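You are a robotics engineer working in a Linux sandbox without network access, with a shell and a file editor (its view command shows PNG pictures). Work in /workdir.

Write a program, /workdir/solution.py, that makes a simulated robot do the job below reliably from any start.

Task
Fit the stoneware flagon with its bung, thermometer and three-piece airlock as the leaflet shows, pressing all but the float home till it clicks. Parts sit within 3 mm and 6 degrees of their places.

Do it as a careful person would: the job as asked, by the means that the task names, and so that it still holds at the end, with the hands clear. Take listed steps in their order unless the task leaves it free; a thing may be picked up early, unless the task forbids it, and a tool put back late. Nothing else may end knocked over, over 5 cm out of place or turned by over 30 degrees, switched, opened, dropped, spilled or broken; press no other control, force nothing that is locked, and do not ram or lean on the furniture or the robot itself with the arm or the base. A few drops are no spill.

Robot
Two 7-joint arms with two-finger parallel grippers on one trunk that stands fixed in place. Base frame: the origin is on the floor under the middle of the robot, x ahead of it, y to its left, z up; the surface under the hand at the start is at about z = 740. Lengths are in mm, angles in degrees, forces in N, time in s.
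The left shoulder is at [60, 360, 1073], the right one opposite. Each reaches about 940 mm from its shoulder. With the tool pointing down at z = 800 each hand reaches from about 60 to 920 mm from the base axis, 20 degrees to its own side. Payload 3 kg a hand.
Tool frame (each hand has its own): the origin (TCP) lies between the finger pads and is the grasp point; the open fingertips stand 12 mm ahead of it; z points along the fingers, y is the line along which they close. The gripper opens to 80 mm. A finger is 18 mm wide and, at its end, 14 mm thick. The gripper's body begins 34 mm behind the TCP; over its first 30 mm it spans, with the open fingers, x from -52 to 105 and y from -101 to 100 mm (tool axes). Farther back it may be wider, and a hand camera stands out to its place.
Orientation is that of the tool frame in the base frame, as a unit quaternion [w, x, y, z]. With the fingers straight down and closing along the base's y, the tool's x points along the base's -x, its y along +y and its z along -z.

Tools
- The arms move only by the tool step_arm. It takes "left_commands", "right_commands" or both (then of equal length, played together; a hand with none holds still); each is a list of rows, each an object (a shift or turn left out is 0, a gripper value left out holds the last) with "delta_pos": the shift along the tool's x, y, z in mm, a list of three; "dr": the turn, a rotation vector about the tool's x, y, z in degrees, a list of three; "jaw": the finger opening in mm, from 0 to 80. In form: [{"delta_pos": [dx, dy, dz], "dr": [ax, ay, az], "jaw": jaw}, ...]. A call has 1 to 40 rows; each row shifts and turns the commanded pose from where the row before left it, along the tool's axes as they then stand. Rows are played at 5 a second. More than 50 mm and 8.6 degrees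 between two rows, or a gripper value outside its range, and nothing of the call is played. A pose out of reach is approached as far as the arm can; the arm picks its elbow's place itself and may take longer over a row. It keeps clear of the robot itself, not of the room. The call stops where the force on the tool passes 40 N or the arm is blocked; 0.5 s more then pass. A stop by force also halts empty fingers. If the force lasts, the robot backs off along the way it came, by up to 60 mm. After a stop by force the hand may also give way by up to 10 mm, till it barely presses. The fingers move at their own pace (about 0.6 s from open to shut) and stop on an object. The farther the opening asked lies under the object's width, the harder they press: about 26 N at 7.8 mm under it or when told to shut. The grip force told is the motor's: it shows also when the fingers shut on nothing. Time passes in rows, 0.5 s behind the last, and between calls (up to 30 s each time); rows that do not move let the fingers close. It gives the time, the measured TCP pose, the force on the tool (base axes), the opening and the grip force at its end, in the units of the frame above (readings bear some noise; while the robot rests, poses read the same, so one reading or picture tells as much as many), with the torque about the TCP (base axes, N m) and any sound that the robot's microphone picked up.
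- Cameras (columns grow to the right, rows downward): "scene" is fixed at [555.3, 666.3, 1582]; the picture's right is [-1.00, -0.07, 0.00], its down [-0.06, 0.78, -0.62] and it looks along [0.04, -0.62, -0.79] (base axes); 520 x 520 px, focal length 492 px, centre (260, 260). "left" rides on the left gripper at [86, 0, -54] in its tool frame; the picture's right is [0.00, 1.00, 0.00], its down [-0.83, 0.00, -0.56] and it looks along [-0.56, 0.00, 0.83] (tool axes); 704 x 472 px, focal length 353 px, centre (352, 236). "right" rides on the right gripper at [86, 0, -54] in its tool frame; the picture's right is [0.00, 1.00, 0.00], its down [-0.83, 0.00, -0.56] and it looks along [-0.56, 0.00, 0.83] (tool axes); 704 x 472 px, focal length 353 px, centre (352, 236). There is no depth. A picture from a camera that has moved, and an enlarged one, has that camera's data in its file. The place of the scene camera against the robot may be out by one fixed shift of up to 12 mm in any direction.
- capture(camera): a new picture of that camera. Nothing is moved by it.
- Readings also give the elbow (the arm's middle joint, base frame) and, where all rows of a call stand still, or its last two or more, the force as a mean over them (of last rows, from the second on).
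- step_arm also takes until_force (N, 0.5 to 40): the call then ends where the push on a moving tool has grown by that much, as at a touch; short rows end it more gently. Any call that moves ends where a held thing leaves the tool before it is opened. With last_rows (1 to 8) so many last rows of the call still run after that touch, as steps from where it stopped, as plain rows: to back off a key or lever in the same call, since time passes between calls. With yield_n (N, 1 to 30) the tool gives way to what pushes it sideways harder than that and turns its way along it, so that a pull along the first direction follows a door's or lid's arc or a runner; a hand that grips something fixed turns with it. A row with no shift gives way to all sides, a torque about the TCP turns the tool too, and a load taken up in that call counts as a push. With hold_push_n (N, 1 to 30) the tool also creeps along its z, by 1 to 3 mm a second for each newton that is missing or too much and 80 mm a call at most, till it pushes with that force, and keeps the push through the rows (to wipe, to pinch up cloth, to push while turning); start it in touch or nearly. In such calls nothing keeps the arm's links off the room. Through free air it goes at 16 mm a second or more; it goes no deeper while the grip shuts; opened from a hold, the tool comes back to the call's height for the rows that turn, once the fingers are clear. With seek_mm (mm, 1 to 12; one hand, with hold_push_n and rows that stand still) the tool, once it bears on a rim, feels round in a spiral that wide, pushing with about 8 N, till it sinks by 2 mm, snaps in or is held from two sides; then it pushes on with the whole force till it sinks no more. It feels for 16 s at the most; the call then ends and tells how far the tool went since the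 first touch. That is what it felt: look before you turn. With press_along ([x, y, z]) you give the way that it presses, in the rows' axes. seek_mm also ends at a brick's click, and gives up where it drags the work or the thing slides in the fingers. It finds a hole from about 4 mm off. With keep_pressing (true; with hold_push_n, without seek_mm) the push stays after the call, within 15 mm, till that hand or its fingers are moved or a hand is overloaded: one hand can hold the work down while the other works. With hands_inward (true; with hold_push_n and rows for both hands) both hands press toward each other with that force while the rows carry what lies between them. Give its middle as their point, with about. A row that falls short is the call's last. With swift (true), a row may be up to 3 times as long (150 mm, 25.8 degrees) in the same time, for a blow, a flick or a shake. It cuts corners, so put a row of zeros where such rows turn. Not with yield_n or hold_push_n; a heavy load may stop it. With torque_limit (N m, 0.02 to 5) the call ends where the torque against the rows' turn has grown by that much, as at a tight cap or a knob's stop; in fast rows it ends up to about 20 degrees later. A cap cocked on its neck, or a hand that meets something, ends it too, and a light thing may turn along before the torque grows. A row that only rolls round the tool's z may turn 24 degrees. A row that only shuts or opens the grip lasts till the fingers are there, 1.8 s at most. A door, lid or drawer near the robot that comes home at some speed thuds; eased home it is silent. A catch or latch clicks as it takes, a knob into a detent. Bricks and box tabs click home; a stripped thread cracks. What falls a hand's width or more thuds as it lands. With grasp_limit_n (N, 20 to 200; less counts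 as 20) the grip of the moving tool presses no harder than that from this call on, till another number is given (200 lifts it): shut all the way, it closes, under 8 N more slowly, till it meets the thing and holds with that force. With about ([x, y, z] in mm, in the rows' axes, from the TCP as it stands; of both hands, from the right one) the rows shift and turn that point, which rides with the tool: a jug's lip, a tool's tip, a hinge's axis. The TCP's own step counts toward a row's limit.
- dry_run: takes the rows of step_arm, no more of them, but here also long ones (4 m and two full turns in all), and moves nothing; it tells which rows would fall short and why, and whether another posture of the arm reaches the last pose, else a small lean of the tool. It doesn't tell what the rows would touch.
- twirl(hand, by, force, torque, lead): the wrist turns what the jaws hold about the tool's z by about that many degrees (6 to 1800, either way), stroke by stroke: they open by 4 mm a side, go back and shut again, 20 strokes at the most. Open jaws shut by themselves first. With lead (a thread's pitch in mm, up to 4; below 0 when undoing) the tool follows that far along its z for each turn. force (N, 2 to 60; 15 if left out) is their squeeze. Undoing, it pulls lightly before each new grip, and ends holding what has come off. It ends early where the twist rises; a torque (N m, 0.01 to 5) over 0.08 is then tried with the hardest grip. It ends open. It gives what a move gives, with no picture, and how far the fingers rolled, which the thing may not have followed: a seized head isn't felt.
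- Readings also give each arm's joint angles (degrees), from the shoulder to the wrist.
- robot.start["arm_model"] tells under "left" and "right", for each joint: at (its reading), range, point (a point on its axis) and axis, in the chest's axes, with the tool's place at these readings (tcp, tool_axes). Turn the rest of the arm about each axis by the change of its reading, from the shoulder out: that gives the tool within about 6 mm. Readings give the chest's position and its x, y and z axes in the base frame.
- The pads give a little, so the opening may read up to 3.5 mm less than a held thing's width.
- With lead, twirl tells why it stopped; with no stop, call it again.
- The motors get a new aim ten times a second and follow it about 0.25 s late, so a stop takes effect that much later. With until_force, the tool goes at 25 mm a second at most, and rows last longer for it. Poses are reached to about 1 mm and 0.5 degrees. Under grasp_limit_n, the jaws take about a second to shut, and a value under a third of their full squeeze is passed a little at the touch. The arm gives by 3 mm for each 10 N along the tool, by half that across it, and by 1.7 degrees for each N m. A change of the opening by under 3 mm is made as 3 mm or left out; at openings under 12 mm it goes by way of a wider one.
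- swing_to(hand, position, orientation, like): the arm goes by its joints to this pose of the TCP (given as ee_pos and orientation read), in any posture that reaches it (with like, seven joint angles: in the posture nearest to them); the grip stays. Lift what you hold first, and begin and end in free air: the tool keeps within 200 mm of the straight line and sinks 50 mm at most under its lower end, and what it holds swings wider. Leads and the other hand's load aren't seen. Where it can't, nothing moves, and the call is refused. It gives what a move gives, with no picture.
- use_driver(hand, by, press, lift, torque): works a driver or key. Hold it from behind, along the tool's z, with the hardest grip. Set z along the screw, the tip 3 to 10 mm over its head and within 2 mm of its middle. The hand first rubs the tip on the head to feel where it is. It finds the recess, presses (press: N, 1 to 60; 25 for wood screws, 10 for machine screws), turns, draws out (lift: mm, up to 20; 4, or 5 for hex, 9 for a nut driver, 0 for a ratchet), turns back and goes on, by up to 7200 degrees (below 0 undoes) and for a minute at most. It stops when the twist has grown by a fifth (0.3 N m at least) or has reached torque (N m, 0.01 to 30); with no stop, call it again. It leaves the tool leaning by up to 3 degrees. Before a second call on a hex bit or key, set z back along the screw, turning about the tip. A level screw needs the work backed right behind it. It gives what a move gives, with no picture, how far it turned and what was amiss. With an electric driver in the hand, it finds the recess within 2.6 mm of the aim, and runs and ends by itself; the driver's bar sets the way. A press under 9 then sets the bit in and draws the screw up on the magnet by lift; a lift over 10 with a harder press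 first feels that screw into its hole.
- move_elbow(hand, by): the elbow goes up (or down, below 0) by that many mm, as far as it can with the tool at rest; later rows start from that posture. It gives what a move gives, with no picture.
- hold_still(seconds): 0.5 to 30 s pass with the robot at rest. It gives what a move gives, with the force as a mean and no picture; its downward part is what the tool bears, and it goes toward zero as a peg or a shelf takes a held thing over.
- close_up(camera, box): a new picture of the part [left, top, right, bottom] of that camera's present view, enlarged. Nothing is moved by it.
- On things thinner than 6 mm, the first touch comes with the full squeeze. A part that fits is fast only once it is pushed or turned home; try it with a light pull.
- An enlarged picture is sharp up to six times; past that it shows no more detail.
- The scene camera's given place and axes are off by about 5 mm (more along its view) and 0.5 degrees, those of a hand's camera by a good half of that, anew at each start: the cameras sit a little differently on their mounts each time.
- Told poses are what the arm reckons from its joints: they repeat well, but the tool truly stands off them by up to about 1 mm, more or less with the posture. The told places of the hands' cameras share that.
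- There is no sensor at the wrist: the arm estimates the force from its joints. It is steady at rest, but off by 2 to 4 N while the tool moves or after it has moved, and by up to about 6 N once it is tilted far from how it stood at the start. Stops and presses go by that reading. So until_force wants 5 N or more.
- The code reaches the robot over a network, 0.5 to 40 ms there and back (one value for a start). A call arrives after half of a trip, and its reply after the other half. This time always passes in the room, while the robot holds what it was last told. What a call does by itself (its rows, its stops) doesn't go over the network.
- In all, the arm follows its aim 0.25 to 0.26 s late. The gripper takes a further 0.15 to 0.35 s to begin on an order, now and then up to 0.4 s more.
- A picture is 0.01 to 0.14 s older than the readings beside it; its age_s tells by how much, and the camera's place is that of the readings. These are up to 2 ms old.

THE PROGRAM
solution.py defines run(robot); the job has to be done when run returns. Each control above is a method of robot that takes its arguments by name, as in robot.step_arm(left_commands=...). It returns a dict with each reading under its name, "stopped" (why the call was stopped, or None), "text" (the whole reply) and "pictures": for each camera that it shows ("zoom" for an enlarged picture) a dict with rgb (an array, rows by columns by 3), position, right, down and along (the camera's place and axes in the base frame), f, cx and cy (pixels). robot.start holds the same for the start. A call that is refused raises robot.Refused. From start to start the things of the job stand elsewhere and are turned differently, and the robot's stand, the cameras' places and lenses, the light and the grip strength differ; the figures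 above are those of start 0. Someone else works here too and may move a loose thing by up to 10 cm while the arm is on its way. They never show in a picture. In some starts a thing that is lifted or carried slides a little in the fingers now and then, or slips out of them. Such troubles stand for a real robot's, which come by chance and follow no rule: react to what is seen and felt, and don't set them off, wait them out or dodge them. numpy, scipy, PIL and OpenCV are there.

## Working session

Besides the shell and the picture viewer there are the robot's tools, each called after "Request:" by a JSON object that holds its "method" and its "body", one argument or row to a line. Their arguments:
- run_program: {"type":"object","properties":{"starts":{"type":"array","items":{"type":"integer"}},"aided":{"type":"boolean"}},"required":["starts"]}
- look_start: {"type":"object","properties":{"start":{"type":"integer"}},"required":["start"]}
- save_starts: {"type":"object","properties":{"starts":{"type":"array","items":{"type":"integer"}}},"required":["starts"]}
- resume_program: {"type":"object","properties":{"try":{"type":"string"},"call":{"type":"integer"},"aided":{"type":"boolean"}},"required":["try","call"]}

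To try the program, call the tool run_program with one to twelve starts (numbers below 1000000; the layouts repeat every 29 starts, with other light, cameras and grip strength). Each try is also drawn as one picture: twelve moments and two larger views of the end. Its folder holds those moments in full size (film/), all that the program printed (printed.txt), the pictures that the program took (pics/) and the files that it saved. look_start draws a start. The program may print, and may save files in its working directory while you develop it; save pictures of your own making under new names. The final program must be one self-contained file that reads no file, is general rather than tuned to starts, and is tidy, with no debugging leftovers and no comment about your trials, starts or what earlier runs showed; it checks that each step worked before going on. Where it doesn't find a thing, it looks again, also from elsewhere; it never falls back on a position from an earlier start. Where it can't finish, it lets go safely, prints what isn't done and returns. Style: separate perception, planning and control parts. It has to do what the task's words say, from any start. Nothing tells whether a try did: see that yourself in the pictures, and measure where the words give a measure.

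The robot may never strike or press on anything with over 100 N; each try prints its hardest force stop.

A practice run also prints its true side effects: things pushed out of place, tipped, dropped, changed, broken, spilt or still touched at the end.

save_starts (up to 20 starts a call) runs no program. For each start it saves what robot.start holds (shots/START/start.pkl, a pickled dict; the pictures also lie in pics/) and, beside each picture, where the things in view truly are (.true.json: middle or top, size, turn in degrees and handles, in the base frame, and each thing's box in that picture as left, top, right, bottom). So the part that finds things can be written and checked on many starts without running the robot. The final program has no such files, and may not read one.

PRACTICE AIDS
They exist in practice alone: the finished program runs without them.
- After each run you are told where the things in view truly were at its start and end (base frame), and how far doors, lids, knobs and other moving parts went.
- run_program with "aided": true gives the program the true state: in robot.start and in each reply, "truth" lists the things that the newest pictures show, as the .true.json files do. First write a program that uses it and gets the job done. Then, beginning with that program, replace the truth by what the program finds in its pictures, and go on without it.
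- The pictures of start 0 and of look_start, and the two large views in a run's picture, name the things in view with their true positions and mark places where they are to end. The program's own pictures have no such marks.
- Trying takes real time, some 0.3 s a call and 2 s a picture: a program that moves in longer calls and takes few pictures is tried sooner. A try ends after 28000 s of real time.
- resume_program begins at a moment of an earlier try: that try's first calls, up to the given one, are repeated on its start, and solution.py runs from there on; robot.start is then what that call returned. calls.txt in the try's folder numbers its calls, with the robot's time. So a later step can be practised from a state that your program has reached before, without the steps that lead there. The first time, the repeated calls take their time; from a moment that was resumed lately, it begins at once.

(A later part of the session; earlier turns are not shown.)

View /workdir/v/m.png

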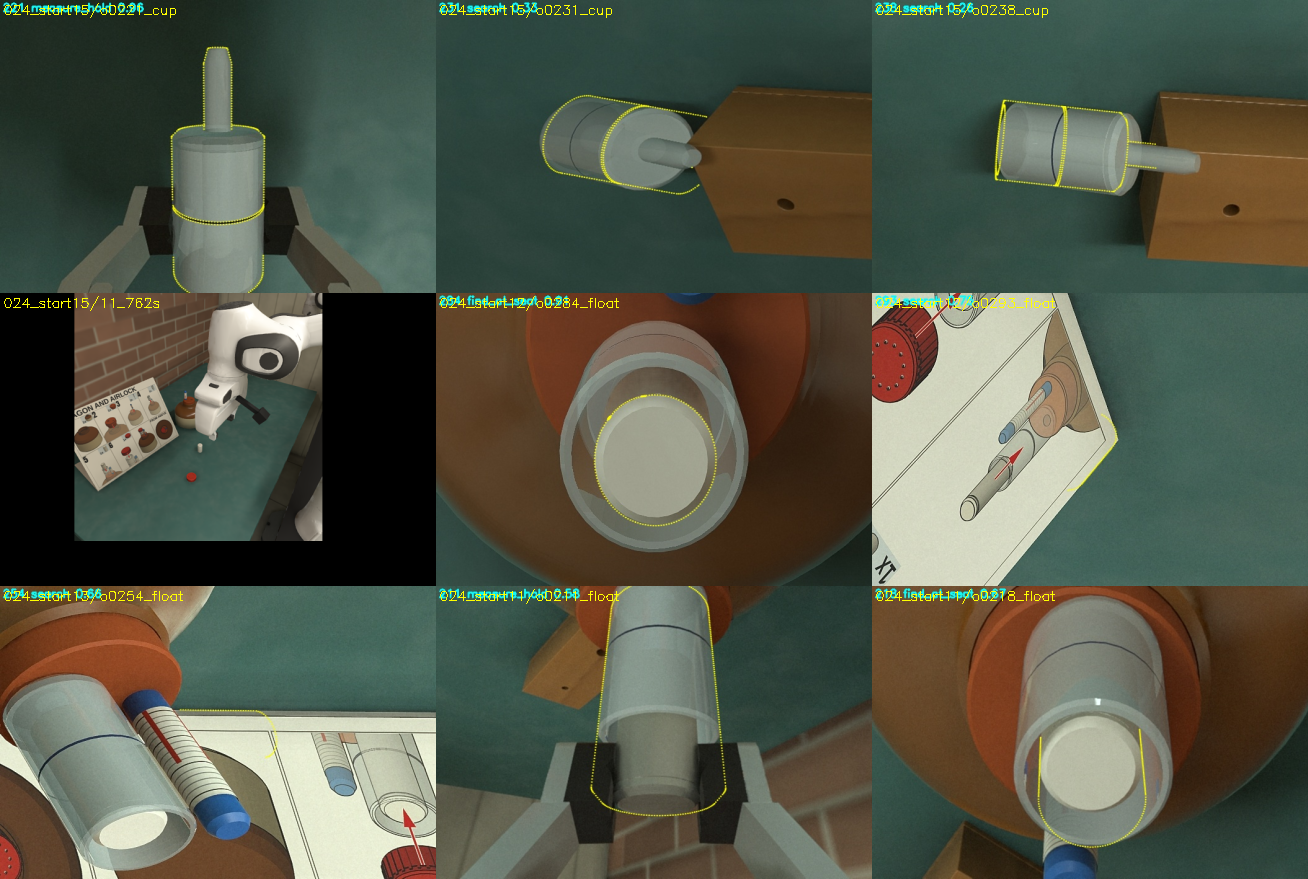

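```bash
cd /workdir && ls && wc -l src/*.py && cat src/10_head.py src/20_shapes.py src/25_link.py
```

```text
__pycache__
dev.py
ed.py
ex1.py
ex2.py
ex3.py
ex4.py
ex5.py
ex6.py
ex7.py
ex8.py
ex9.py
lg.sh
lib0.py
mk.sh
mont.py
pics
runs
shots
sm.py
solution.py
src
st.sh
start0
t1.py
t10.py
t11.py
t12.py
t13.py
t14.py
t15.py
t16.py
t17.py
t18.py
t19.py
t2.py
t20.py
t21.py
t22.py
t23.py
t24.py
t25.py
t3.py
t4.py
t5.py
t6.py
t7.py
t8.py
t9.py
v
   75 src/10_head.py
  301 src/20_shapes.py
   33 src/25_link.py
  261 src/30_vision.py
  183 src/40_scene.py
  144 src/45_eyes.py
  428 src/50_plan.py
  374 src/60_control.py
  124 src/90_dev.py
 1923 total
"""Fit a stoneware flagon with its bung, thermometer and three-piece airlock.

The file has four parts: the shapes of the things, perception (finding those shapes in the
hand cameras' pictures), planning (reach, clearance and the choice of grasps) and control.
Lengths are in mm, angles in degrees, forces in N.  A pose is a 4 x 4 matrix; a part's own z
runs along its axis, from the end that goes in first.
"""
import copy
import itertools
from collections import namedtuple
from dataclasses import dataclass

import cv2
import numpy as np
from scipy.spatial.transform import Rotation

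X, Y, Z = np.eye(3)
TABLE_Z = 740.0
PAD_Z = 3.0         # the middle of the finger pads, along the tool's z
HANDS = ("left", "right")


def unit(v):
    v = np.asarray(v, float)
    return v / np.maximum(np.linalg.norm(v, axis=-1, keepdims=True), 1e-9)


def make_pose(position=(0, 0, 0), rotation=np.eye(3)):
    pose = np.eye(4)
    pose[:3, :3], pose[:3, 3] = rotation, position
    return pose


def turn(axis, degrees):
    return Rotation.from_rotvec(np.asarray(axis, float) * degrees, degrees=True).as_matrix()


def turn_between(first, second):
    """Rotation vector, in the base frame, that takes one pose's axes to the other's."""
    return Rotation.from_matrix(second[:3, :3] @ first[:3, :3].T).as_rotvec(degrees=True)


def axes_along(z, x_hint=None):
    """Right-handed axes with this z, and x as near to the hint as can be."""
    z = unit(z)
    if x_hint is None:
        x_hint = X if abs(z[0]) < 0.9 else Y
    x = unit(x_hint - z * (z @ x_hint))
    return np.stack([x, np.cross(z, x), z], axis=1)


def heading(degrees):
    return turn(Z, degrees)[:, 0]


def angle(a, b):
    return float(np.degrees(np.arccos(np.clip(unit(a) @ unit(b), -1, 1))))


def carry(pose, points):
    return np.asarray(points, float) @ pose[:3, :3].T + pose[:3, 3]


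def into(pose, points):
    return (np.asarray(points, float) - pose[:3, 3]) @ pose[:3, :3]


def shifted(pose, shift):
    return make_pose(pose[:3, 3] + shift, pose[:3, :3])


def inverse(pose):
    return np.linalg.inv(pose)


# ======================================================================================
# Shapes
# ======================================================================================

# Colour ranges: log brightness, log red/green and log blue/green, with the table as reference.
COLOURS = {
    "table": ((3.3, 5.3), (-0.47, -0.25), (-0.19, -0.04)),
    "white": ((4.0, 6.5), (-0.17, 0.10), (-0.24, 0.04)),
    "clear": ((4.0, 6.5), (-0.20, 0.16), (-0.24, 0.04)),
    "cream": ((3.9, 5.8), (-0.14, 0.10), (-0.40, -0.18)),
    "glaze": ((3.0, 5.3), (0.16, 0.50), (-0.80, -0.25)),
    "wood": ((3.2, 5.3), (0.18, 0.46), (-0.75, -0.42)),
    "rubber": ((2.8, 5.2), (0.50, 0.92), (-0.80, -0.42)),
    "red": ((2.3, 4.9), (0.55, 1.60), (-0.40, -0.05)),
    "blue": ((3.0, 5.4), (-0.90, -0.25), (0.14, 0.75)),
    "pad": ((2.6, 4.45), (-0.12, 0.16), (-0.22, 0.02)),
    "ink": ((2.0, 4.7), (-0.60, 0.10), (-0.05, 0.70)),
    "steel": ((2.0, 6.5), (-0.60, 0.90), (-0.80, 0.40)),
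}
COLOUR_NAMES = list(COLOURS)
COLOUR_RANGES = np.array([COLOURS[name] for name in COLOUR_NAMES], np.float32)

# Points on visible edges, the edge's way there, the side that is not of the colour, and the colour.
Edges = namedtuple("Edges", "points tangents outward colours")


def edge_run(points, tangents, outward, colour):
    points = np.asarray(points, float).reshape(-1, 3)
    return Edges(points, np.broadcast_to(tangents, points.shape), np.broadcast_to(outward, points.shape),
                 np.full(len(points), COLOUR_NAMES.index(colour)))


def straight_run(start, end, outward, colour, spacing):
    start, end = np.asarray(start, float), np.asarray(end, float)
    count = max(1, round(np.linalg.norm(end - start) / spacing))
    along = (np.arange(count)[:, None] + 0.5) / count
    return edge_run(start + along * (end - start), unit(end - start), outward, colour)


def joined(runs):
    return Edges(*(np.concatenate(column) for column in zip(*runs)))


def picked(edges, keep):
    return Edges(*(column[keep] for column in edges))


def placed(edges, pose):
    return Edges(carry(pose, edges.points), edges.tangents @ pose[:3, :3].T, edges.outward @ pose[:3, :3].T,
                 edges.colours)


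def circle(radius, spacing):
    """Radial and tangential unit vectors all round a circle."""
    count = max(12, round(2 * np.pi * radius / spacing))
    phi = 2 * np.pi * np.arange(count) / count
    radial = np.stack([np.cos(phi), np.sin(phi), 0 * phi], axis=1)
    return radial, np.cross(Z, radial)


class Solid:
    spin_period = 0.0   # the least turn about its z that leaves its look unchanged; 0 if that is not searched for

    def members(self, pose):
        return [(self, pose)]

    def openings(self, eye, spacing):
        return []

    def blocks_view(self, points, margin):
        return self.contains(points, margin)


class Lathe(Solid):
    """A solid of revolution.

    profile: (radius, height, colour of the stretch that starts there), from bottom to top.
    holes: (x, y, z, radius) of round openings in the end faces.
    inside: (radius, height) of rings that are seen through the opening; the first is the edge of its floor.
    """

    def __init__(self, profile, holes=(), inside=(), spin_period=0.0):
        self.outline = np.array([corner[:2] for corner in profile], float)
        self.colours = [corner[2] for corner in profile[:-1]]
        self.holes, self.inside, self.spin_period = holes, inside, spin_period
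        self.ways = unit(np.diff(self.outline, axis=0))
        self.normals = np.stack([self.ways[:, 1], -self.ways[:, 0]], axis=1)
        self.radius, self.length = self.outline.max(axis=0)
        self.centre = Z * self.length / 2
        self.size = float(np.hypot(self.radius, self.length / 2))

    def hull(self):
        """Points all round the corners of the profile."""
        return np.array([radius * heading(phi) + height * Z for radius, height in self.outline
                         for phi in range(0, 360, 30)])

    def radius_at(self, heights):
        rising = self.outline[:, 1] + 1e-6 * np.arange(len(self.outline))
        return np.interp(heights, rising, self.outline[:, 0], left=-1.0, right=-1.0)

    def contains(self, points, margin=0.0):
        height = points[..., 2]
        within = (height > -margin) & (height < self.length + margin)
        radius = self.radius_at(np.clip(height, 0.01, self.length - 0.01))
        return within & (np.hypot(points[..., 0], points[..., 1]) < radius + margin)

    def blocks_view(self, points, margin):
        bore, floor = self.inside[0] if self.inside else (0, 0)
        hollow = (np.hypot(points[..., 0], points[..., 1]) < bore - margin) & (points[..., 2] > floor + margin)
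        return self.contains(points, margin) & ~hollow

    def distance(self, points):
        """Distance of the points from the surface, below zero inside."""
        flat = np.stack([np.hypot(points[..., 0], points[..., 1]), points[..., 2]], axis=-1)[..., None, :]
        start, span = self.outline[:-1], np.diff(self.outline, axis=0)
        along = np.clip(((flat - start) * span).sum(-1) / (span ** 2).sum(-1), 0, 1)
        gap = np.linalg.norm(flat - start - along[..., None] * span, axis=-1).min(-1)
        return np.where(self.contains(points), -gap, gap)

    def edges(self, eye, spacing):
        return joined(self._flanks(eye, spacing) + self._rims(eye, spacing))

    def openings(self, eye, spacing):
        """The centre and the edges of each opening that faces the eye."""
        found = []
        for *centre, radius in self.holes:
            if (eye[2] - centre[2]) * (centre[2] - self.centre[2]) <= 0:
                continue
            radial, tangent = circle(radius, min(spacing, radius / 4))
            runs = [edge_run(centre + radius * radial, tangent, -radial, self.colours[-1])]
            for ring_radius, height in self.inside:
                radial, tangent = circle(ring_radius, spacing)
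                points = ring_radius * radial + height * Z
                at_mouth = points + (eye - points) * (centre[2] - height) / (eye[2] - height)
                seen = np.linalg.norm(at_mouth - centre, axis=1) < radius - 0.5
                runs.append(edge_run(points[seen], tangent[seen], radial[seen], self.colours[-1]))
            found.append((np.array(centre), joined(runs)))
        return found

    def _flanks(self, eye, spacing):
        """The lines along which the view grazes each conical stretch."""
        runs, reach, bearing = [], np.hypot(eye[0], eye[1]), np.arctan2(eye[1], eye[0])
        for (r0, z0), (r1, z1), (nr, nz), colour in zip(self.outline, self.outline[1:], self.normals, self.colours):
            if abs(nr) * reach <= abs(r0 * nr + (z0 - eye[2]) * nz) or np.hypot(r1 - r0, z1 - z0) < spacing / 2:
                continue
            offset = np.arccos((r0 * nr + (z0 - eye[2]) * nz) / (nr * reach))
            for phi in (bearing - offset, bearing + offset):
                radial = np.array([np.cos(phi), np.sin(phi), 0.0])
                runs.append(straight_run(r0 * radial + z0 * Z, r1 * radial + z1 * Z, nr * radial + nz * Z,
                                         colour, spacing))
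        return runs

    def _rims(self, eye, spacing):
        """The arcs where two stretches meet at the outline or change colour."""
        runs = []
        for k in range(1, len(self.outline) - 1):
            radius, height = self.outline[k]
            radial, tangent = circle(radius, spacing)
            points = radius * radial + height * Z
            below, above = (n[0] * radial + n[1] * Z for n in self.normals[k - 1:k + 1])
            faces = [((eye - points) * normal).sum(1) > 0 for normal in (below, above)]
            if self.ways[k - 1, 0] * self.ways[k, 1] > self.ways[k - 1, 1] * self.ways[k, 0]:
                for keep, colour in ((faces[0] & ~faces[1], self.colours[k - 1]),
                                     (faces[1] & ~faces[0], self.colours[k])):
                    runs.append(edge_run(points[keep], tangent[keep], unit(below + above)[keep], colour))
            if self.colours[k - 1] != self.colours[k]:
                keep = faces[0] & faces[1]
                upward = self.ways[k, 0] * radial[keep] + self.ways[k, 1] * Z
                marked_below = COLOUR_NAMES.index(self.colours[k - 1]) > COLOUR_NAMES.index(self.colours[k])
                runs.append(edge_run(points[keep], tangent[keep], upward if marked_below else -upward,
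                                     self.colours[k - 1] if marked_below else self.colours[k]))
        return runs


class Prism(Solid):
    """A convex polygon in y and z (corners anticlockwise), drawn out to both sides along x."""

    def __init__(self, corners, half_width, colour, seen_face=None):
        self.corners, self.half_width = np.array(corners, float), half_width
        self.colour, self.seen_face = colour, seen_face
        ways = unit(np.roll(self.corners, -1, axis=0) - self.corners)
        self.normals = np.vstack([np.stack([0 * ways[:, 0], ways[:, 1], -ways[:, 0]], axis=1), X, -X])
        self.levels = np.append((self.normals[:-2, 1:] * self.corners).sum(1), [half_width, half_width])
        self.centre = np.append(0.0, self.corners.mean(axis=0))
        self.size = float(np.hypot(half_width, np.linalg.norm(self.corners - self.centre[1:], axis=1).max()))

    def hull(self):
        return np.array([[x, *corner] for corner in self.corners for x in (-self.half_width, self.half_width)])

    def contains(self, points, margin=0.0):
        return (points @ self.normals.T - self.levels).max(-1) < margin

    def distance(self, points):
        heights = points @ self.normals.T - self.levels
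        across, along = heights[..., :-2].max(-1), heights[..., -2:].max(-1)
        return np.where((across > 0) & (along > 0), np.hypot(across, along), np.maximum(across, along))

    def edges(self, eye, spacing):
        count, runs = len(self.corners), []
        facing = self.normals @ eye > self.levels
        if self.seen_face is not None:
            facing &= np.arange(count + 2) == self.seen_face
        for k, corner in enumerate(self.corners):
            following = self.corners[(k + 1) % count]
            ridges = [((k - 1) % count, k, [-self.half_width, *corner], [self.half_width, *corner]),
                      (k, count, [self.half_width, *corner], [self.half_width, *following]),
                      (k, count + 1, [-self.half_width, *corner], [-self.half_width, *following])]
            for one, other, start, end in ridges:
                if facing[one] != facing[other]:
                    shown = one if facing[one] else other
                    outward = np.cross(np.subtract(end, start), self.normals[shown])
                    outward *= np.sign(outward @ self.normals[one + other - shown])
                    runs.append(straight_run(start, end, unit(outward), self.colour, spacing))
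        return joined(runs or [edge_run([], X, X, self.colour)])


class Stack(Solid):
    """Solids that move as one, each given with its pose in the stack's frame."""

    spin_period = 360.0

    def __init__(self, solids):
        self.solids = solids
        self.centre = Z * self.hull()[:, 2].mean()
        self.size = max(shape.size for shape, _ in solids)

    def members(self, pose):
        return [(shape, pose @ offset) for shape, offset in self.solids]

    def hull(self):
        return np.vstack([carry(offset, shape.hull()) for shape, offset in self.solids])


BIG_HOLE, SMALL_HOLE = -12.0, 17.0      # along the bung's x
SHAPES = {
    "flagon": Lathe([(0, 0, "cream"), (70, 0, "cream"), (74, 4, "cream"), (74, 66, "glaze"), (73.3, 74, "glaze"),
                     (66, 87, "glaze"), (50, 96, "glaze"), (32, 102, "glaze"), (32, 118, "glaze"), (0, 118, None)],
                    holes=[(0, 0, 117.8, 25.8)]),
    "bung": Lathe([(0, 0, "rubber"), (20.8, 0, "rubber"), (23.8, 5, "rubber"), (23.8, 16, "rubber"),
                   (28.5, 16, "rubber"), (28.5, 28.8, "rubber"), (27.3, 30, "rubber"), (0, 30, None)],
                  holes=[(x, 0, z, radius) for x, radius in ((BIG_HOLE, 5.1), (SMALL_HOLE, 2.7)) for z in (0, 30)],
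                  spin_period=360.0),
    "thermometer": Lathe([(0, 0, "steel"), (0.6, 0, "steel"), (2.1, 4, "steel"), (2.1, 66, "blue"), (6, 66, "blue"),
                          (6, 72, "white"), (6.35, 72.5, "white"), (6.35, 104.5, "white"), (6, 105, "blue"),
                          (6, 111, "blue"), (4.5, 113, "blue"), (0, 113, None)]),
    "cup": Lathe([(0, 0, "clear"), (3.4, 0, "clear"), (4.8, 5, "clear"), (4.8, 28, "clear"), (14, 28, "clear"),
                  (16, 30, "clear"), (16, 53.1, "ink"), (16, 53.9, "clear"), (16, 77.7, "clear"), (0, 77.7, None)],
                 holes=[(0, 0, 77.7, 14.1)], inside=[(14, 30), (16, 32), (5.5, 70.5), (4, 73)]),
    "float": Lathe([(0, 0, "white"), (10.5, 0, "white"), (10.5, 36.5, "white"), (9, 38, "white"), (0, 38, None)],
                   holes=[(0, 0, 0, 9.2)]),
    "cap": Lathe([(0, 0, "red"), (18.9, 0, "red"), (19, 12, "red"), (17.7, 13, "red"), (0, 13, None)],
                 holes=[(*10.9 * heading(30 * k)[:2], 13, 0.9) for k in range(12)] + [(0, 0, 0, 16.5)],
                 spin_period=30.0),
    "block": Prism([(-30, 0), (30, 0), (30, 36), (-30, 36)], 65.0, "wood"),
    "leaflet": Prism([(-96, 0), (96, 0), (45, 265)], 210.0, "white", seen_face=2),
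}
PARTS = ("bung", "thermometer", "cup", "float", "cap")
FINGER = (Prism([(0, -5.5), (14.3, -5.5), (14.3, 11), (0, 11)], 8.75, "pad"),
          Prism([(8, -34), (27, -34), (16, -5.5), (8, -5.5)], 10.0, "white"))


@dataclass(frozen=True)
class Looks:
    """How a thing is searched for."""
    mark: tuple         # a point of it ...
    colour: str         # ... that shows this colour from all sides
    rests: tuple        # the leans of its axis at which it can rest on the table
    grain: float        # step of the search
    good: float = 0.55  # share of its edges that a true fit finds


LOOKS = {
    "leaflet": Looks((0, -70, 50), "white", (0,), 12.0, 0.3),
    "flagon": Looks((0, 0, 85), "glaze", (0,), 7.0, 0.3),
    "block": Looks((0, 0, 18), "wood", (0,), 5.0),
    "bung": Looks((0, 0, 20), "rubber", (0, 180, 72), 3.5),
    "cap": Looks((0, 0, 7), "red", (0, 180, 90), 3.0),
    "thermometer": Looks((0, 0, 109), "blue", (0, 87), 2.0, 0.5),
    "cup": Looks((0, 0, 42), "clear", (90, 180), 3.0),
    "float": Looks((0, 0, 19), "white", (0, 90, 180), 2.5),
}


@dataclass(frozen=True)
class Fitting:
    """Where a part belongs and how it is handled."""
    host: str           # the thing that takes it
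    seat: tuple         # its origin in the host's frame when it is home
    depth: float        # how far it goes in
    finger_stop: float  # the fingertips stay above this height on it
    clicks: bool = True
    snug: bool = False  # it has next to no lead-in, so its seat is felt for


FITTINGS = {
    "bung": Fitting("flagon", (0, 0, 102), 16, 18.5),
    "thermometer": Fitting("bung", (SMALL_HOLE, 0, -36), 66, 80),
    "cup": Fitting("bung", (BIG_HOLE, 0, 2), 28, 47),
    "float": Fitting("cup", (0, 0, 37), 41, 23, clicks=False),
    "cap": Fitting("cup", (0, 0, 68.5), 9.2, 1.5, snug=True),
}


class Link:
    """The robot and its latest readings."""

    def __init__(self, robot):
        self.robot, self.reading = robot, dict(robot.start)
        self.clicks = 0

    def call(self, control, **arguments):
        reply = getattr(self.robot, control)(**arguments)
        self.reading.update(reply)
        self.clicks += any(line.startswith("heard") and "snap" in line for line in reply["text"].splitlines())
        return reply

    def tool(self, hand):
        return make_pose(self.reading[f"{hand}_ee_pos"],
                         Rotation.from_quat(np.roll(self.reading[f"{hand}_orientation"], -1)).as_matrix())

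    def opening(self, hand):
        return self.reading[f"{hand}_grip_width"]

    def force(self, hand):
        return np.array(self.reading[f"{hand}_contact_force"])

    def wrist_turn(self, hand):
        return self.reading[f"{hand}_joint angles"][6]

    def shoulder(self, hand):
        chest = make_pose(self.reading["chest position"], np.transpose(self.reading["chest axes"]))
        return carry(chest, self.reading["arm_model"][hand]["point"][0])
```

```bash
cd /workdir && cat src/30_vision.py src/40_scene.py
```

```text
# ======================================================================================
# Perception
# ======================================================================================

TABLE_RGB = np.array([62, 92, 82], np.float32)
COLOUR_SLACK = np.array([0.3, 0.07, 0.07], np.float32)

# A fitted pose, the share of its edge points that were found where they belong, and how many it has in view.
Fit = namedtuple("Fit", "pose share count")


def support(fit):
    return fit.count * (fit.share - 0.3)


def colour_features(rgb):
    logs = np.log(rgb + 6)
    return np.stack([logs[..., 1], logs[..., 0] - logs[..., 1], logs[..., 2] - logs[..., 1]], axis=-1)


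def likeness(features, ranges):
    """1 within a colour's ranges, falling to 0 outside them."""
    beyond = np.maximum(ranges[..., 0] - features, features - ranges[..., 1])
    return np.exp(-((np.maximum(beyond, 0) / COLOUR_SLACK) ** 2).sum(-1))


def contrast(first, second):
    """How clearly two colours differ, from 0 to 1; a change of light counts less than one of hue."""
    gap = np.linalg.norm((first - second) * np.array([0.55, 1, 1], np.float32), axis=-1)
    return np.clip((gap - 0.03) / 0.15, 0, 1)


def table_gains(rgb):
    """Channel gains that bring the table, the commonest colour in view, to its reference."""
    pixels = cv2.resize(rgb, None, fx=0.125, fy=0.125, interpolation=cv2.INTER_AREA).reshape(-1, 3).astype(np.float32)
    green = pixels[pixels[:, 1] > 1.12 * pixels[:, 0]]
    return TABLE_RGB / np.median(green if len(green) > 50 else pixels, axis=0)


class View:
    """A picture, the pose of its camera, and what of the robot stands in its way."""

    def __init__(self, picture, pose, gains, screens=(), hand=None):
        self.rgb = picture["rgb"].astype(np.float32) * gains
        self.pose, self.eye, self.screens, self.hand = pose, pose[:3, 3], list(screens), hand
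        self.focal = picture["f"]
        self.centre = np.array([picture["cx"], picture["cy"]]) - 0.5
        self.size = np.array(self.rgb.shape[1::-1])
        self._blurred = {}

    def project(self, points):
        local = into(self.pose, points)
        return self.centre + self.focal * local[..., :2] / np.maximum(local[..., 2:], 1.0)

    def unsquash(self, tool, opening, width):
        """From now on, take shapes as squashed from this width to the opening of the fingers."""
        squash = min(1.0, (opening + 1) / width)
        to_camera = inverse(self.pose) @ tool @ np.diag([1, squash, 1, 1]) @ inverse(tool)
        self.pose = make_pose(inverse(to_camera)[:3, 3], to_camera[:3, :3].T)
        self.eye, self.screens = self.pose[:3, 3], finger_solids(tool, opening / squash)

    def pixels_per_mm(self, point):
        return self.focal / max(into(self.pose, point)[2], 1.0)

    def in_frame(self, pixels, border=2):
        return ((pixels > border) & (pixels < self.size - 1 - border)).all(-1)

    def on_level(self, pixels, height):
        """Where the rays through these pixels meet a level plane; NaN where they do not."""
        flat = (np.asarray(pixels, float) - self.centre) / self.focal
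        rays = np.concatenate([flat, np.ones_like(flat[..., :1])], axis=-1) @ self.pose[:3, :3].T
        return self.eye + rays * (height - self.eye[2]) / np.where(rays[..., 2:] < -0.05, rays[..., 2:], np.nan)

    def blurred(self, sigma):
        sigma = 0.7 * 1.5 ** round(np.log(max(sigma, 0.7) / 0.7) / np.log(1.5))
        if sigma not in self._blurred:
            self._blurred[sigma] = cv2.GaussianBlur(self.rgb, (0, 0), sigma)
        return self._blurred[sigma]

    def colours_at(self, pixels, sigma):
        flat = pixels.reshape(-1, 2).astype(np.float32)
        padded = np.zeros((-(-len(flat) // 1024) * 1024, 2), np.float32)
        padded[:len(flat)] = flat
        found = cv2.remap(self.blurred(sigma), padded.reshape(-1, 1024, 2), None, cv2.INTER_LINEAR,
                          borderMode=cv2.BORDER_REPLICATE)
        return found.reshape(-1, 3)[:len(flat)].reshape(*pixels.shape[:-1], 3)

    def colour_map(self, colour):
        return likeness(colour_features(self.blurred(1.0)), COLOUR_RANGES[COLOUR_NAMES.index(colour)])


def hidden(eye, points, solids, margin=0.5):
    """Which of the points lie behind one of the solids, given as (shape, pose), from the eye."""
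    blocked = np.zeros(len(points), bool)
    length = np.linalg.norm(eye - points, axis=1, keepdims=True)
    ways = (eye - points) / length
    for shape, pose in solids:
        size = shape.size + margin
        middle = carry(pose, shape.centre) - points
        nearest = (middle * ways).sum(1, keepdims=True)
        near = ~blocked & ((middle ** 2).sum(1) - nearest[:, 0] ** 2 < size ** 2)
        if near.any():
            steps = np.clip(nearest[near] + size * np.linspace(-1, 1, 41), 1.5 + 2 * abs(margin), length[near])
            probes = points[near, None] + steps[..., None] * ways[near, None]
            blocked[near] = shape.blocks_view(into(pose, probes), margin).any(1)
    return blocked


def outline(view, shape, pose, spacing):
    """The edges that a single solid does not hide itself, in the base frame."""
    eye = into(pose, view.eye)
    edges = shape.edges(eye, spacing)
    return placed(picked(edges, ~hidden(eye, edges.points, [(shape, np.eye(4))], margin=-0.25)), pose)


def seen_edges(view, shape, pose, spacing, others=(), with_openings=True):
    """The shape's edges that the view should show, in the base frame."""
    members, runs = shape.members(pose), []
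    for member, where in members:
        openings = member.openings(into(where, view.eye), spacing) if with_openings else []
        edges = joined([outline(view, member, where, spacing)] + [placed(rim, where) for _, rim in openings])
        screens = list(others) + [solid for solid in members if solid[0] is not member]
        runs.append(picked(edges, ~hidden(view.eye, edges.points, screens)))
    return joined(runs)


def picture_normals(view, edges):
    """The edges' pixels, and unit vectors across them that point outward."""
    pixels = view.project(edges.points)
    along = view.project(edges.points + 0.01 * edges.tangents) - pixels
    normals = unit(np.stack([along[:, 1], -along[:, 0]], axis=1))
    outward = view.project(edges.points + 0.01 * edges.outward) - pixels
    return pixels, normals * np.where((normals * outward).sum(1, keepdims=True) < 0, -1, 1)


def edge_evidence(inner, outer, colours):
    """How much two colours look like the inside and the outside of an edge."""
    ranges = COLOUR_RANGES[colours]
    own = likeness(inner, ranges)
    return own * contrast(inner, outer) * (1 - 0.5 * likeness(outer, ranges))


def shifted_evidence(view, edges, shifts, grain):
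    """For each shift and each edge point: the evidence for it, and whether it lies in the picture."""
    across = max(1.5, grain * view.pixels_per_mm(edges.points.mean(axis=0)))
    normals = picture_normals(view, edges)[1]
    pixels = view.project(edges.points + shifts[:, None])
    inner, outer = (colour_features(view.colours_at(pixels + side * across * normals, across / 2))
                    for side in (-1, 1))
    shown = view.in_frame(pixels)
    return edge_evidence(inner, outer, edges.colours) * shown, shown


def match_scores(view, shape, pose, shifts, grain, others=(), with_openings=False):
    """How well the picture bears out the shape at the pose, moved by each of the shifts (0 to 1)."""
    edges = seen_edges(view, shape, pose, max(grain, shape.size / 8), with_openings=with_openings)
    edges = picked(edges, ~np.isin(edges.colours, [COLOUR_NAMES.index("ink"), COLOUR_NAMES.index("steel")]))
    if len(edges.points) < 6:
        return np.zeros(len(shifts))
    evidence, shown = shifted_evidence(view, edges, shifts, grain)
    free = ~hidden(view.eye, edges.points, others)
    return (evidence * free).sum(1) / np.maximum((shown & free).sum(1), 0.7 * len(edges.points))


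def locate_edges(view, edges, reach):
    """Search the picture across each edge, up to reach pixels: offsets found and their evidence."""
    pixels, normals = picture_normals(view, edges)
    step = max(0.6, reach / 10)
    offsets = step * np.arange(-14, 15)
    sideways = normals[:, None, ::-1] * [1, -1] * 1.5 * step
    line = pixels[:, None] + offsets[:, None] * normals[:, None]
    rgb = np.mean([view.colours_at(line + k * sideways, step) for k in (-1, 0, 1)], axis=0)
    features = colour_features(rgb)
    slope = np.linalg.norm(rgb[:, 2:] - rgb[:, :-2], axis=-1)
    before, here, after = slope[:, 2:-4], slope[:, 3:-3], slope[:, 4:-2]
    evidence = edge_evidence(features[:, :-8], features[:, 8:], edges.colours[:, None])
    evidence = evidence * ((here >= before) & (here > after)) * view.in_frame(line[:, 4:-4], 3 * step)
    merit = evidence * np.sqrt(here / (here.max(1, keepdims=True) + 1e-6)) * np.exp(-(offsets[4:-4] / reach) ** 2)
    best = (np.arange(len(pixels)), merit.argmax(1))
    curvature = np.minimum(before[best] - 2 * here[best] + after[best], -1e-6)
    found = offsets[4:-4][best[1]] + step * np.clip(0.5 * (before[best] - after[best]) / curvature, -0.5, 0.5)
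    return pixels, normals, found, evidence[best]


def nudged(pose, pivot, change):
    """The pose shifted by change[:3] and turned about the pivot by the rotation vector change[3:]."""
    rotation = turn(change[3:], 1.0)
    return make_pose(pivot + rotation @ (pose[:3, 3] - pivot) + change[:3], rotation @ pose[:3, :3])


def fit_pose(views, edges_of, guess, pivot, doubt, reaches, axes=np.eye(3)):
    """Move a pose till its edges lie on those in the pictures.

    edges_of(view, pose) gives the edges; doubt is how far the guess may be out along and about
    the axes; reaches are the search widths in mm, coarse to fine.
    """
    basis = np.kron(np.eye(2), axes)
    firmness = basis @ np.diag(1 / np.square(doubt)) @ basis.T
    pose, change, share = guess, np.zeros(6), 0.0
    for reach in reaches:
        slopes, gaps, weights, limits = [], [], [], []
        for view in views:
            edges = edges_of(view, pose)
            edges = picked(edges, view.in_frame(view.project(edges.points), 4))
            if len(edges.points) == 0:
                continue
            scale = view.pixels_per_mm(edges.points.mean(axis=0))
            pixels, normals, found, evidence = locate_edges(view, edges, max(3.0, reach * scale))
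            moves = [np.broadcast_to(way, edges.points.shape) for way in np.eye(3)]
            moves += [np.radians(np.cross(way, edges.points - pivot - change[:3])) for way in np.eye(3)]
            slopes.append(np.stack([((view.project(edges.points + 0.01 * move) - pixels) * normals).sum(1)
                                    for move in moves], axis=1) / (0.01 * scale))
            gaps.append(found / scale)
            weights.append(evidence)
            limits.append(np.full(len(found), max(0.3, 1.2 / scale)))
        if sum(map(len, gaps)) < 12:
            return Fit(pose, 0.0, 0)
        slopes, gaps, weights, limits = map(np.concatenate, (slopes, gaps, weights, limits))
        step = np.zeros(6)
        for width in np.geomspace(reach, max(reach / 5, 0.1), 5):
            trust = weights / (1 + ((gaps - slopes @ step) / width) ** 2) ** 2 / max(reach / 3, 0.3) ** 2
            step = np.linalg.solve(slopes.T @ (slopes * trust[:, None]) + firmness,
                                   slopes.T @ (trust * gaps) - firmness @ change)
        change += step
        pose = nudged(guess, pivot, change)
        share = float(np.mean((weights > 0.15) & (np.abs(gaps - slopes @ step) < limits)))
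    return Fit(pose, share, len(gaps))


def best_spin(view, shape, pose, spacing):
    """The pose turned about its z so that the holes and the parts that stand off the axis match best."""
    spins = np.linspace(0, shape.spin_period, 1 + round(shape.spin_period / 2.5))[:-1]
    poses = [pose @ make_pose(rotation=turn(Z, spin)) for spin in spins]
    marks, scores = [], np.zeros(len(poses))
    for member, where in shape.members(pose):
        marks.append((where[:3, 3], outline(view, member, where, spacing)))
        marks += [(carry(where, centre), placed(rim, where))
                  for centre, rim in member.openings(into(where, view.eye), spacing)]
    for centre, edges in marks:
        if np.hypot(*into(pose, centre)[:2]) > 1 and len(edges.points):
            shifts = np.array([carry(spun, into(pose, centre)) for spun in poses]) - centre
            scores += shifted_evidence(view, edges, shifts, 0.8)[0].sum(1)
    as_before = np.minimum(spins, shape.spin_period - spins) < 8
    return poses[int(np.argmax(scores * (1 + 0.3 * as_before)))]


def fit_shape(view, shape, guess, doubt, others=(), reach=4.0, axes=np.eye(3)):
    """Fit a shape to one picture: coarsely first, then turned to its best spin and with all its detail."""
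    others = list(others) + view.screens
    spacing = max(shape.size / 30, 2.5 / view.pixels_per_mm(carry(guess, shape.centre)))

    def fit(pose, reaches, with_openings):
        return fit_pose([view], lambda v, p: seen_edges(v, shape, p, spacing, others, with_openings), pose,
                        carry(pose, shape.centre), doubt, reaches, axes)

    pose = fit(guess, np.geomspace(reach, 1.0, 4), not shape.spin_period).pose
    if shape.spin_period:
        pose = best_spin(view, shape, pose, spacing)
    return fit(pose, (1.5, 0.8, 0.5, 0.5), True)


def finger_solids(tool, opening):
    return [(piece, tool @ make_pose(rotation=turn(Z, side)) @ make_pose(Y * opening / 2))
            for piece in FINGER for side in (0, 180)]


def finger_edges(opening):
    """The sharp edges of the two pads as the hand's camera sees them, in the tool frame."""
    runs = []
    for side in (-1, 1):
        for start, end, outward, colour in (((8.75, 9.4, -4), (8.75, 9.4, 7), side * Y, "pad"),
                                            ((8.75, 14.25, -4), (8.75, 14.25, 7), side * Y, "white"),
                                            ((8.75, 2.5, 9.65), (8.75, 8, 9.65), Z, "pad"),
                                            ((-8.75, 3, -5.45), (-8.75, 7, -5.45), -X, "pad")):
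            ends = (np.array([start, end]) + Y * opening / 2) * [1, side, 1]
            runs.append(straight_run(*ends, outward, colour, 0.35))
    return joined(runs)


def resting_pose(name, lean, yaw):
    """A thing at rest on the table, with its mark above the origin."""
    rotation = turn(Z, yaw) @ turn(Y, lean)
    position = -rotation @ LOOKS[name].mark
    position[2] = TABLE_Z - (SHAPES[name].hull() @ rotation[2]).min()
    if name == "thermometer" and lean == 0:
        position[2] += 4        # it stands in a blind hole of the block
    return make_pose(position, rotation)


def middle(name, pose):
    return carry(pose, SHAPES[name].centre)


class Scene:
    """What is known of the table top: the poses of the things, and the walls behind and beside it."""

    WALL_WAYS = np.array([heading(degrees) for degrees in range(-85, 16, 5)])

    def __init__(self):
        self.poses = {}     # of the things that no hand holds
        self.lost = {}      # where things that are being searched for were last seen
        self.grips = {}     # hand: (part, its pose in the tool frame)
        self.fitted = []    # the parts that are home
        self.hole_line = X  # from the fitted bung's big hole to its small one
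        self.wall_levels = np.full(len(self.WALL_WAYS), -np.inf)

    def solids(self, but=()):
        return [(SHAPES[name], pose) for name, pose in self.poses.items() if name not in but]

    def obstacles(self):
        return self.solids() + [(SHAPES[name], pose) for name, pose in self.lost.items()]

    def holder(self, name):
        return next((hand for hand, grip in self.grips.items() if grip[0] == name), None)

    def missing(self):
        return [name for name in LOOKS if name not in self.poses and name not in self.fitted and not self.holder(name)]

    def group(self, name):
        """The things that move with this one."""
        return [name] + (self.fitted if name == "flagon" else [])

    def assembly(self):
        return Stack([(SHAPES[name], inverse(self.poses["flagon"]) @ self.poses[name]) for name in self.fitted])

    def forget(self, name):
        self.lost.update({member: self.poses.pop(member) for member in self.group(name) if member in self.poses})

    def place(self, name, pose):
        if name == "flagon":
            pose = make_pose([*pose[:2, 3], TABLE_Z], axes_along(Z, self.hole_line))
        for member in self.group(name):
            self.poses[member] = pose if member == name else self.seat(member)
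            self.lost.pop(member, None)

    def turn_holes(self, hole_line):
        self.hole_line = hole_line
        self.place("flagon", self.poses["flagon"])

    def off_seat(self, name):
        """How far a part stands beside its seat and above it, and how far it leans."""
        pose = self.poses[name]
        offset = middle(name, pose) - middle(name, self.seat(name))
        return float(np.hypot(*offset[:2])), float(offset[2]), angle(pose[:3, 2], Z)

    def seat(self, name):
        fitting = FITTINGS[name]
        return self.poses[fitting.host] @ make_pose(fitting.seat)

    def entrance(self, name):
        return carry(self.seat(name), Z * FITTINGS[name].depth)

    def top(self):
        """The height of the tallest thing but the leaflet."""
        return max([TABLE_Z + SHAPES["flagon"].length]
                   + [carry(pose, shape.hull())[:, 2].max() for shape, pose in self.obstacles()
                      if shape is not SHAPES["leaflet"]])

    def wall_gap(self, points):
        return (self.wall_levels - points @ self.WALL_WAYS.T).min(-1)

    def widen_table(self, view):
        """The walls stand no nearer than the farthest table top in the picture."""
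        green = cv2.erode((view.colour_map("table") > 0.5).astype(np.uint8), np.ones((5, 5)))
        count, labels = cv2.connectedComponents(green)
        if count > 1:
            rows, columns = np.nonzero(labels == 1 + np.bincount(labels[labels > 0] - 1).argmax())
            points = view.on_level(np.stack([columns, rows], axis=1)[::7], TABLE_Z)
            self.wall_levels = np.fmax(self.wall_levels, np.nanmax(points @ self.WALL_WAYS.T, axis=0))

    def marked_spots(self, view, name, height):
        """Clusters of places at this height where the picture shows the thing's colour and nothing known."""
        looks = LOOKS[name]
        grid = np.stack(np.meshgrid(np.arange(150, 1200, looks.grain), np.arange(-850, 850, looks.grain),
                                    [height], indexing="ij"), axis=-1)[:, :, 0]
        pixels = view.project(grid)
        marked = view.in_frame(pixels)
        columns, rows = np.round(pixels[marked]).astype(int).T
        marked[marked] = cv2.dilate(view.colour_map(looks.colour), np.ones((3, 3)))[rows, columns] > 0.5
        marked[marked] = self.wall_gap(grid[marked]) > 0
        marked[marked] = ~hidden(view.eye, grid[marked], self.solids(but=self.group(name)) + view.screens, 2.0)
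        count, labels = cv2.connectedComponents(cv2.dilate(marked.astype(np.uint8), np.ones((3, 3))))
        clusters = sorted((grid[marked & (labels == label)] for label in range(1, count)), key=len, reverse=True)
        return [cluster[::1 + len(cluster) // 700] for cluster in clusters[:8]]

    def candidates(self, view, name):
        """Poses at which the picture may show the thing, best first, each with its score."""
        shape, looks, found = SHAPES[name], LOOKS[name], []
        others = self.solids(but=[name]) + view.screens
        for lean in looks.rests:
            round_from_above = isinstance(shape, Lathe) and lean % 180 == 0
            poses = [resting_pose(name, lean, yaw) for yaw in ([0] if round_from_above else range(0, 360, 8))]
            for spots in self.marked_spots(view, name, carry(poses[0], looks.mark)[2]):
                centre = spots.mean(axis=0)
                tried = [shifted(pose, centre * [1, 1, 0]) for pose in poses]
                scores = np.array([match_scores(view, shape, pose, spots - centre, looks.grain, others)
                                   for pose in tried])
                k, spot = np.unravel_index(scores.argmax(), scores.shape)
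                found.append((scores[k, spot], shifted(tried[k], spots[spot] - centre)))
        return sorted(found, key=lambda pair: -pair[0])

    def is_gone(self, view, name):
        """Whether the picture shows the thing's place well, but not the thing."""
        shape, pose, others = SHAPES[name], self.poses[name], self.solids(but=[name]) + view.screens
        points = shape.edges(into(pose, view.eye), shape.size / 8).points
        points = carry(pose, points)
        if len(points) < 6 or np.mean(view.in_frame(view.project(points)) & ~hidden(view.eye, points, others)) < 0.5:
            return False
        shifts = LOOKS[name].grain * np.array([0 * X, X, -X, Y, -Y])
        return match_scores(view, shape, pose, shifts, LOOKS[name].grain, others).max() < 0.15


def fit_resting(view, name, guess, others):
    """Fit a thing that rests on the table or is home in its seat: its height is known."""
    lean = 3.0 if name == "thermometer" or abs(guess[2, 2]) < 0.9 else 0.05
    return fit_shape(view, SHAPES[name], guess, (8, 8, 0.05 + lean / 3, lean, lean, 10), others,
                     reach=1.5 * LOOKS[name].grain)


def fit_either_way(view, name, guess, others):
    """As fit_resting, but the float, whose ends look alike, is also tried end for end."""
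    guesses = [guess]
    if name == "float":
        guesses.append(guess @ make_pose(Z * SHAPES[name].length, turn(X, 180)))
    return max((fit_resting(view, name, pose, others) for pose in guesses), key=support)


def fit_held(view, name, tool, expected, others):
    """Fit a part between the pads, where it may have slid and swung about the line of the grip."""
    shape, closing, pad = SHAPES[name], tool[:3, 1], carry(tool, Z * PAD_Z)
    slides = np.arange(-24, 25, 2.0)
    shifts = np.array([[x, 0, z] for x in slides for z in slides]) @ tool[:3, :3].T
    guesses = []
    for swing in range(-84, 85, 6):
        pose = nudged(expected, pad, np.append(np.zeros(3), swing * closing))
        scores = match_scores(view, shape, pose, shifts, 1.5, others + view.screens, not shape.spin_period)
        guesses.append((scores.max(), shifted(pose, shifts[scores.argmax()])))
    guesses.sort(key=lambda pair: -pair[0])
    fits = [fit_shape(view, shape, pose, (0.5, 4, 4, 8, 1.5, 8), others, 3.0, axes_along(pose[:3, 2], closing))
            for pose in [expected] + [pose for _, pose in guesses[:6]]]
    best = max(fits, key=support)
    return best if support(best) > support(fits[0]) + 0.05 * best.count else fits[0]
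```

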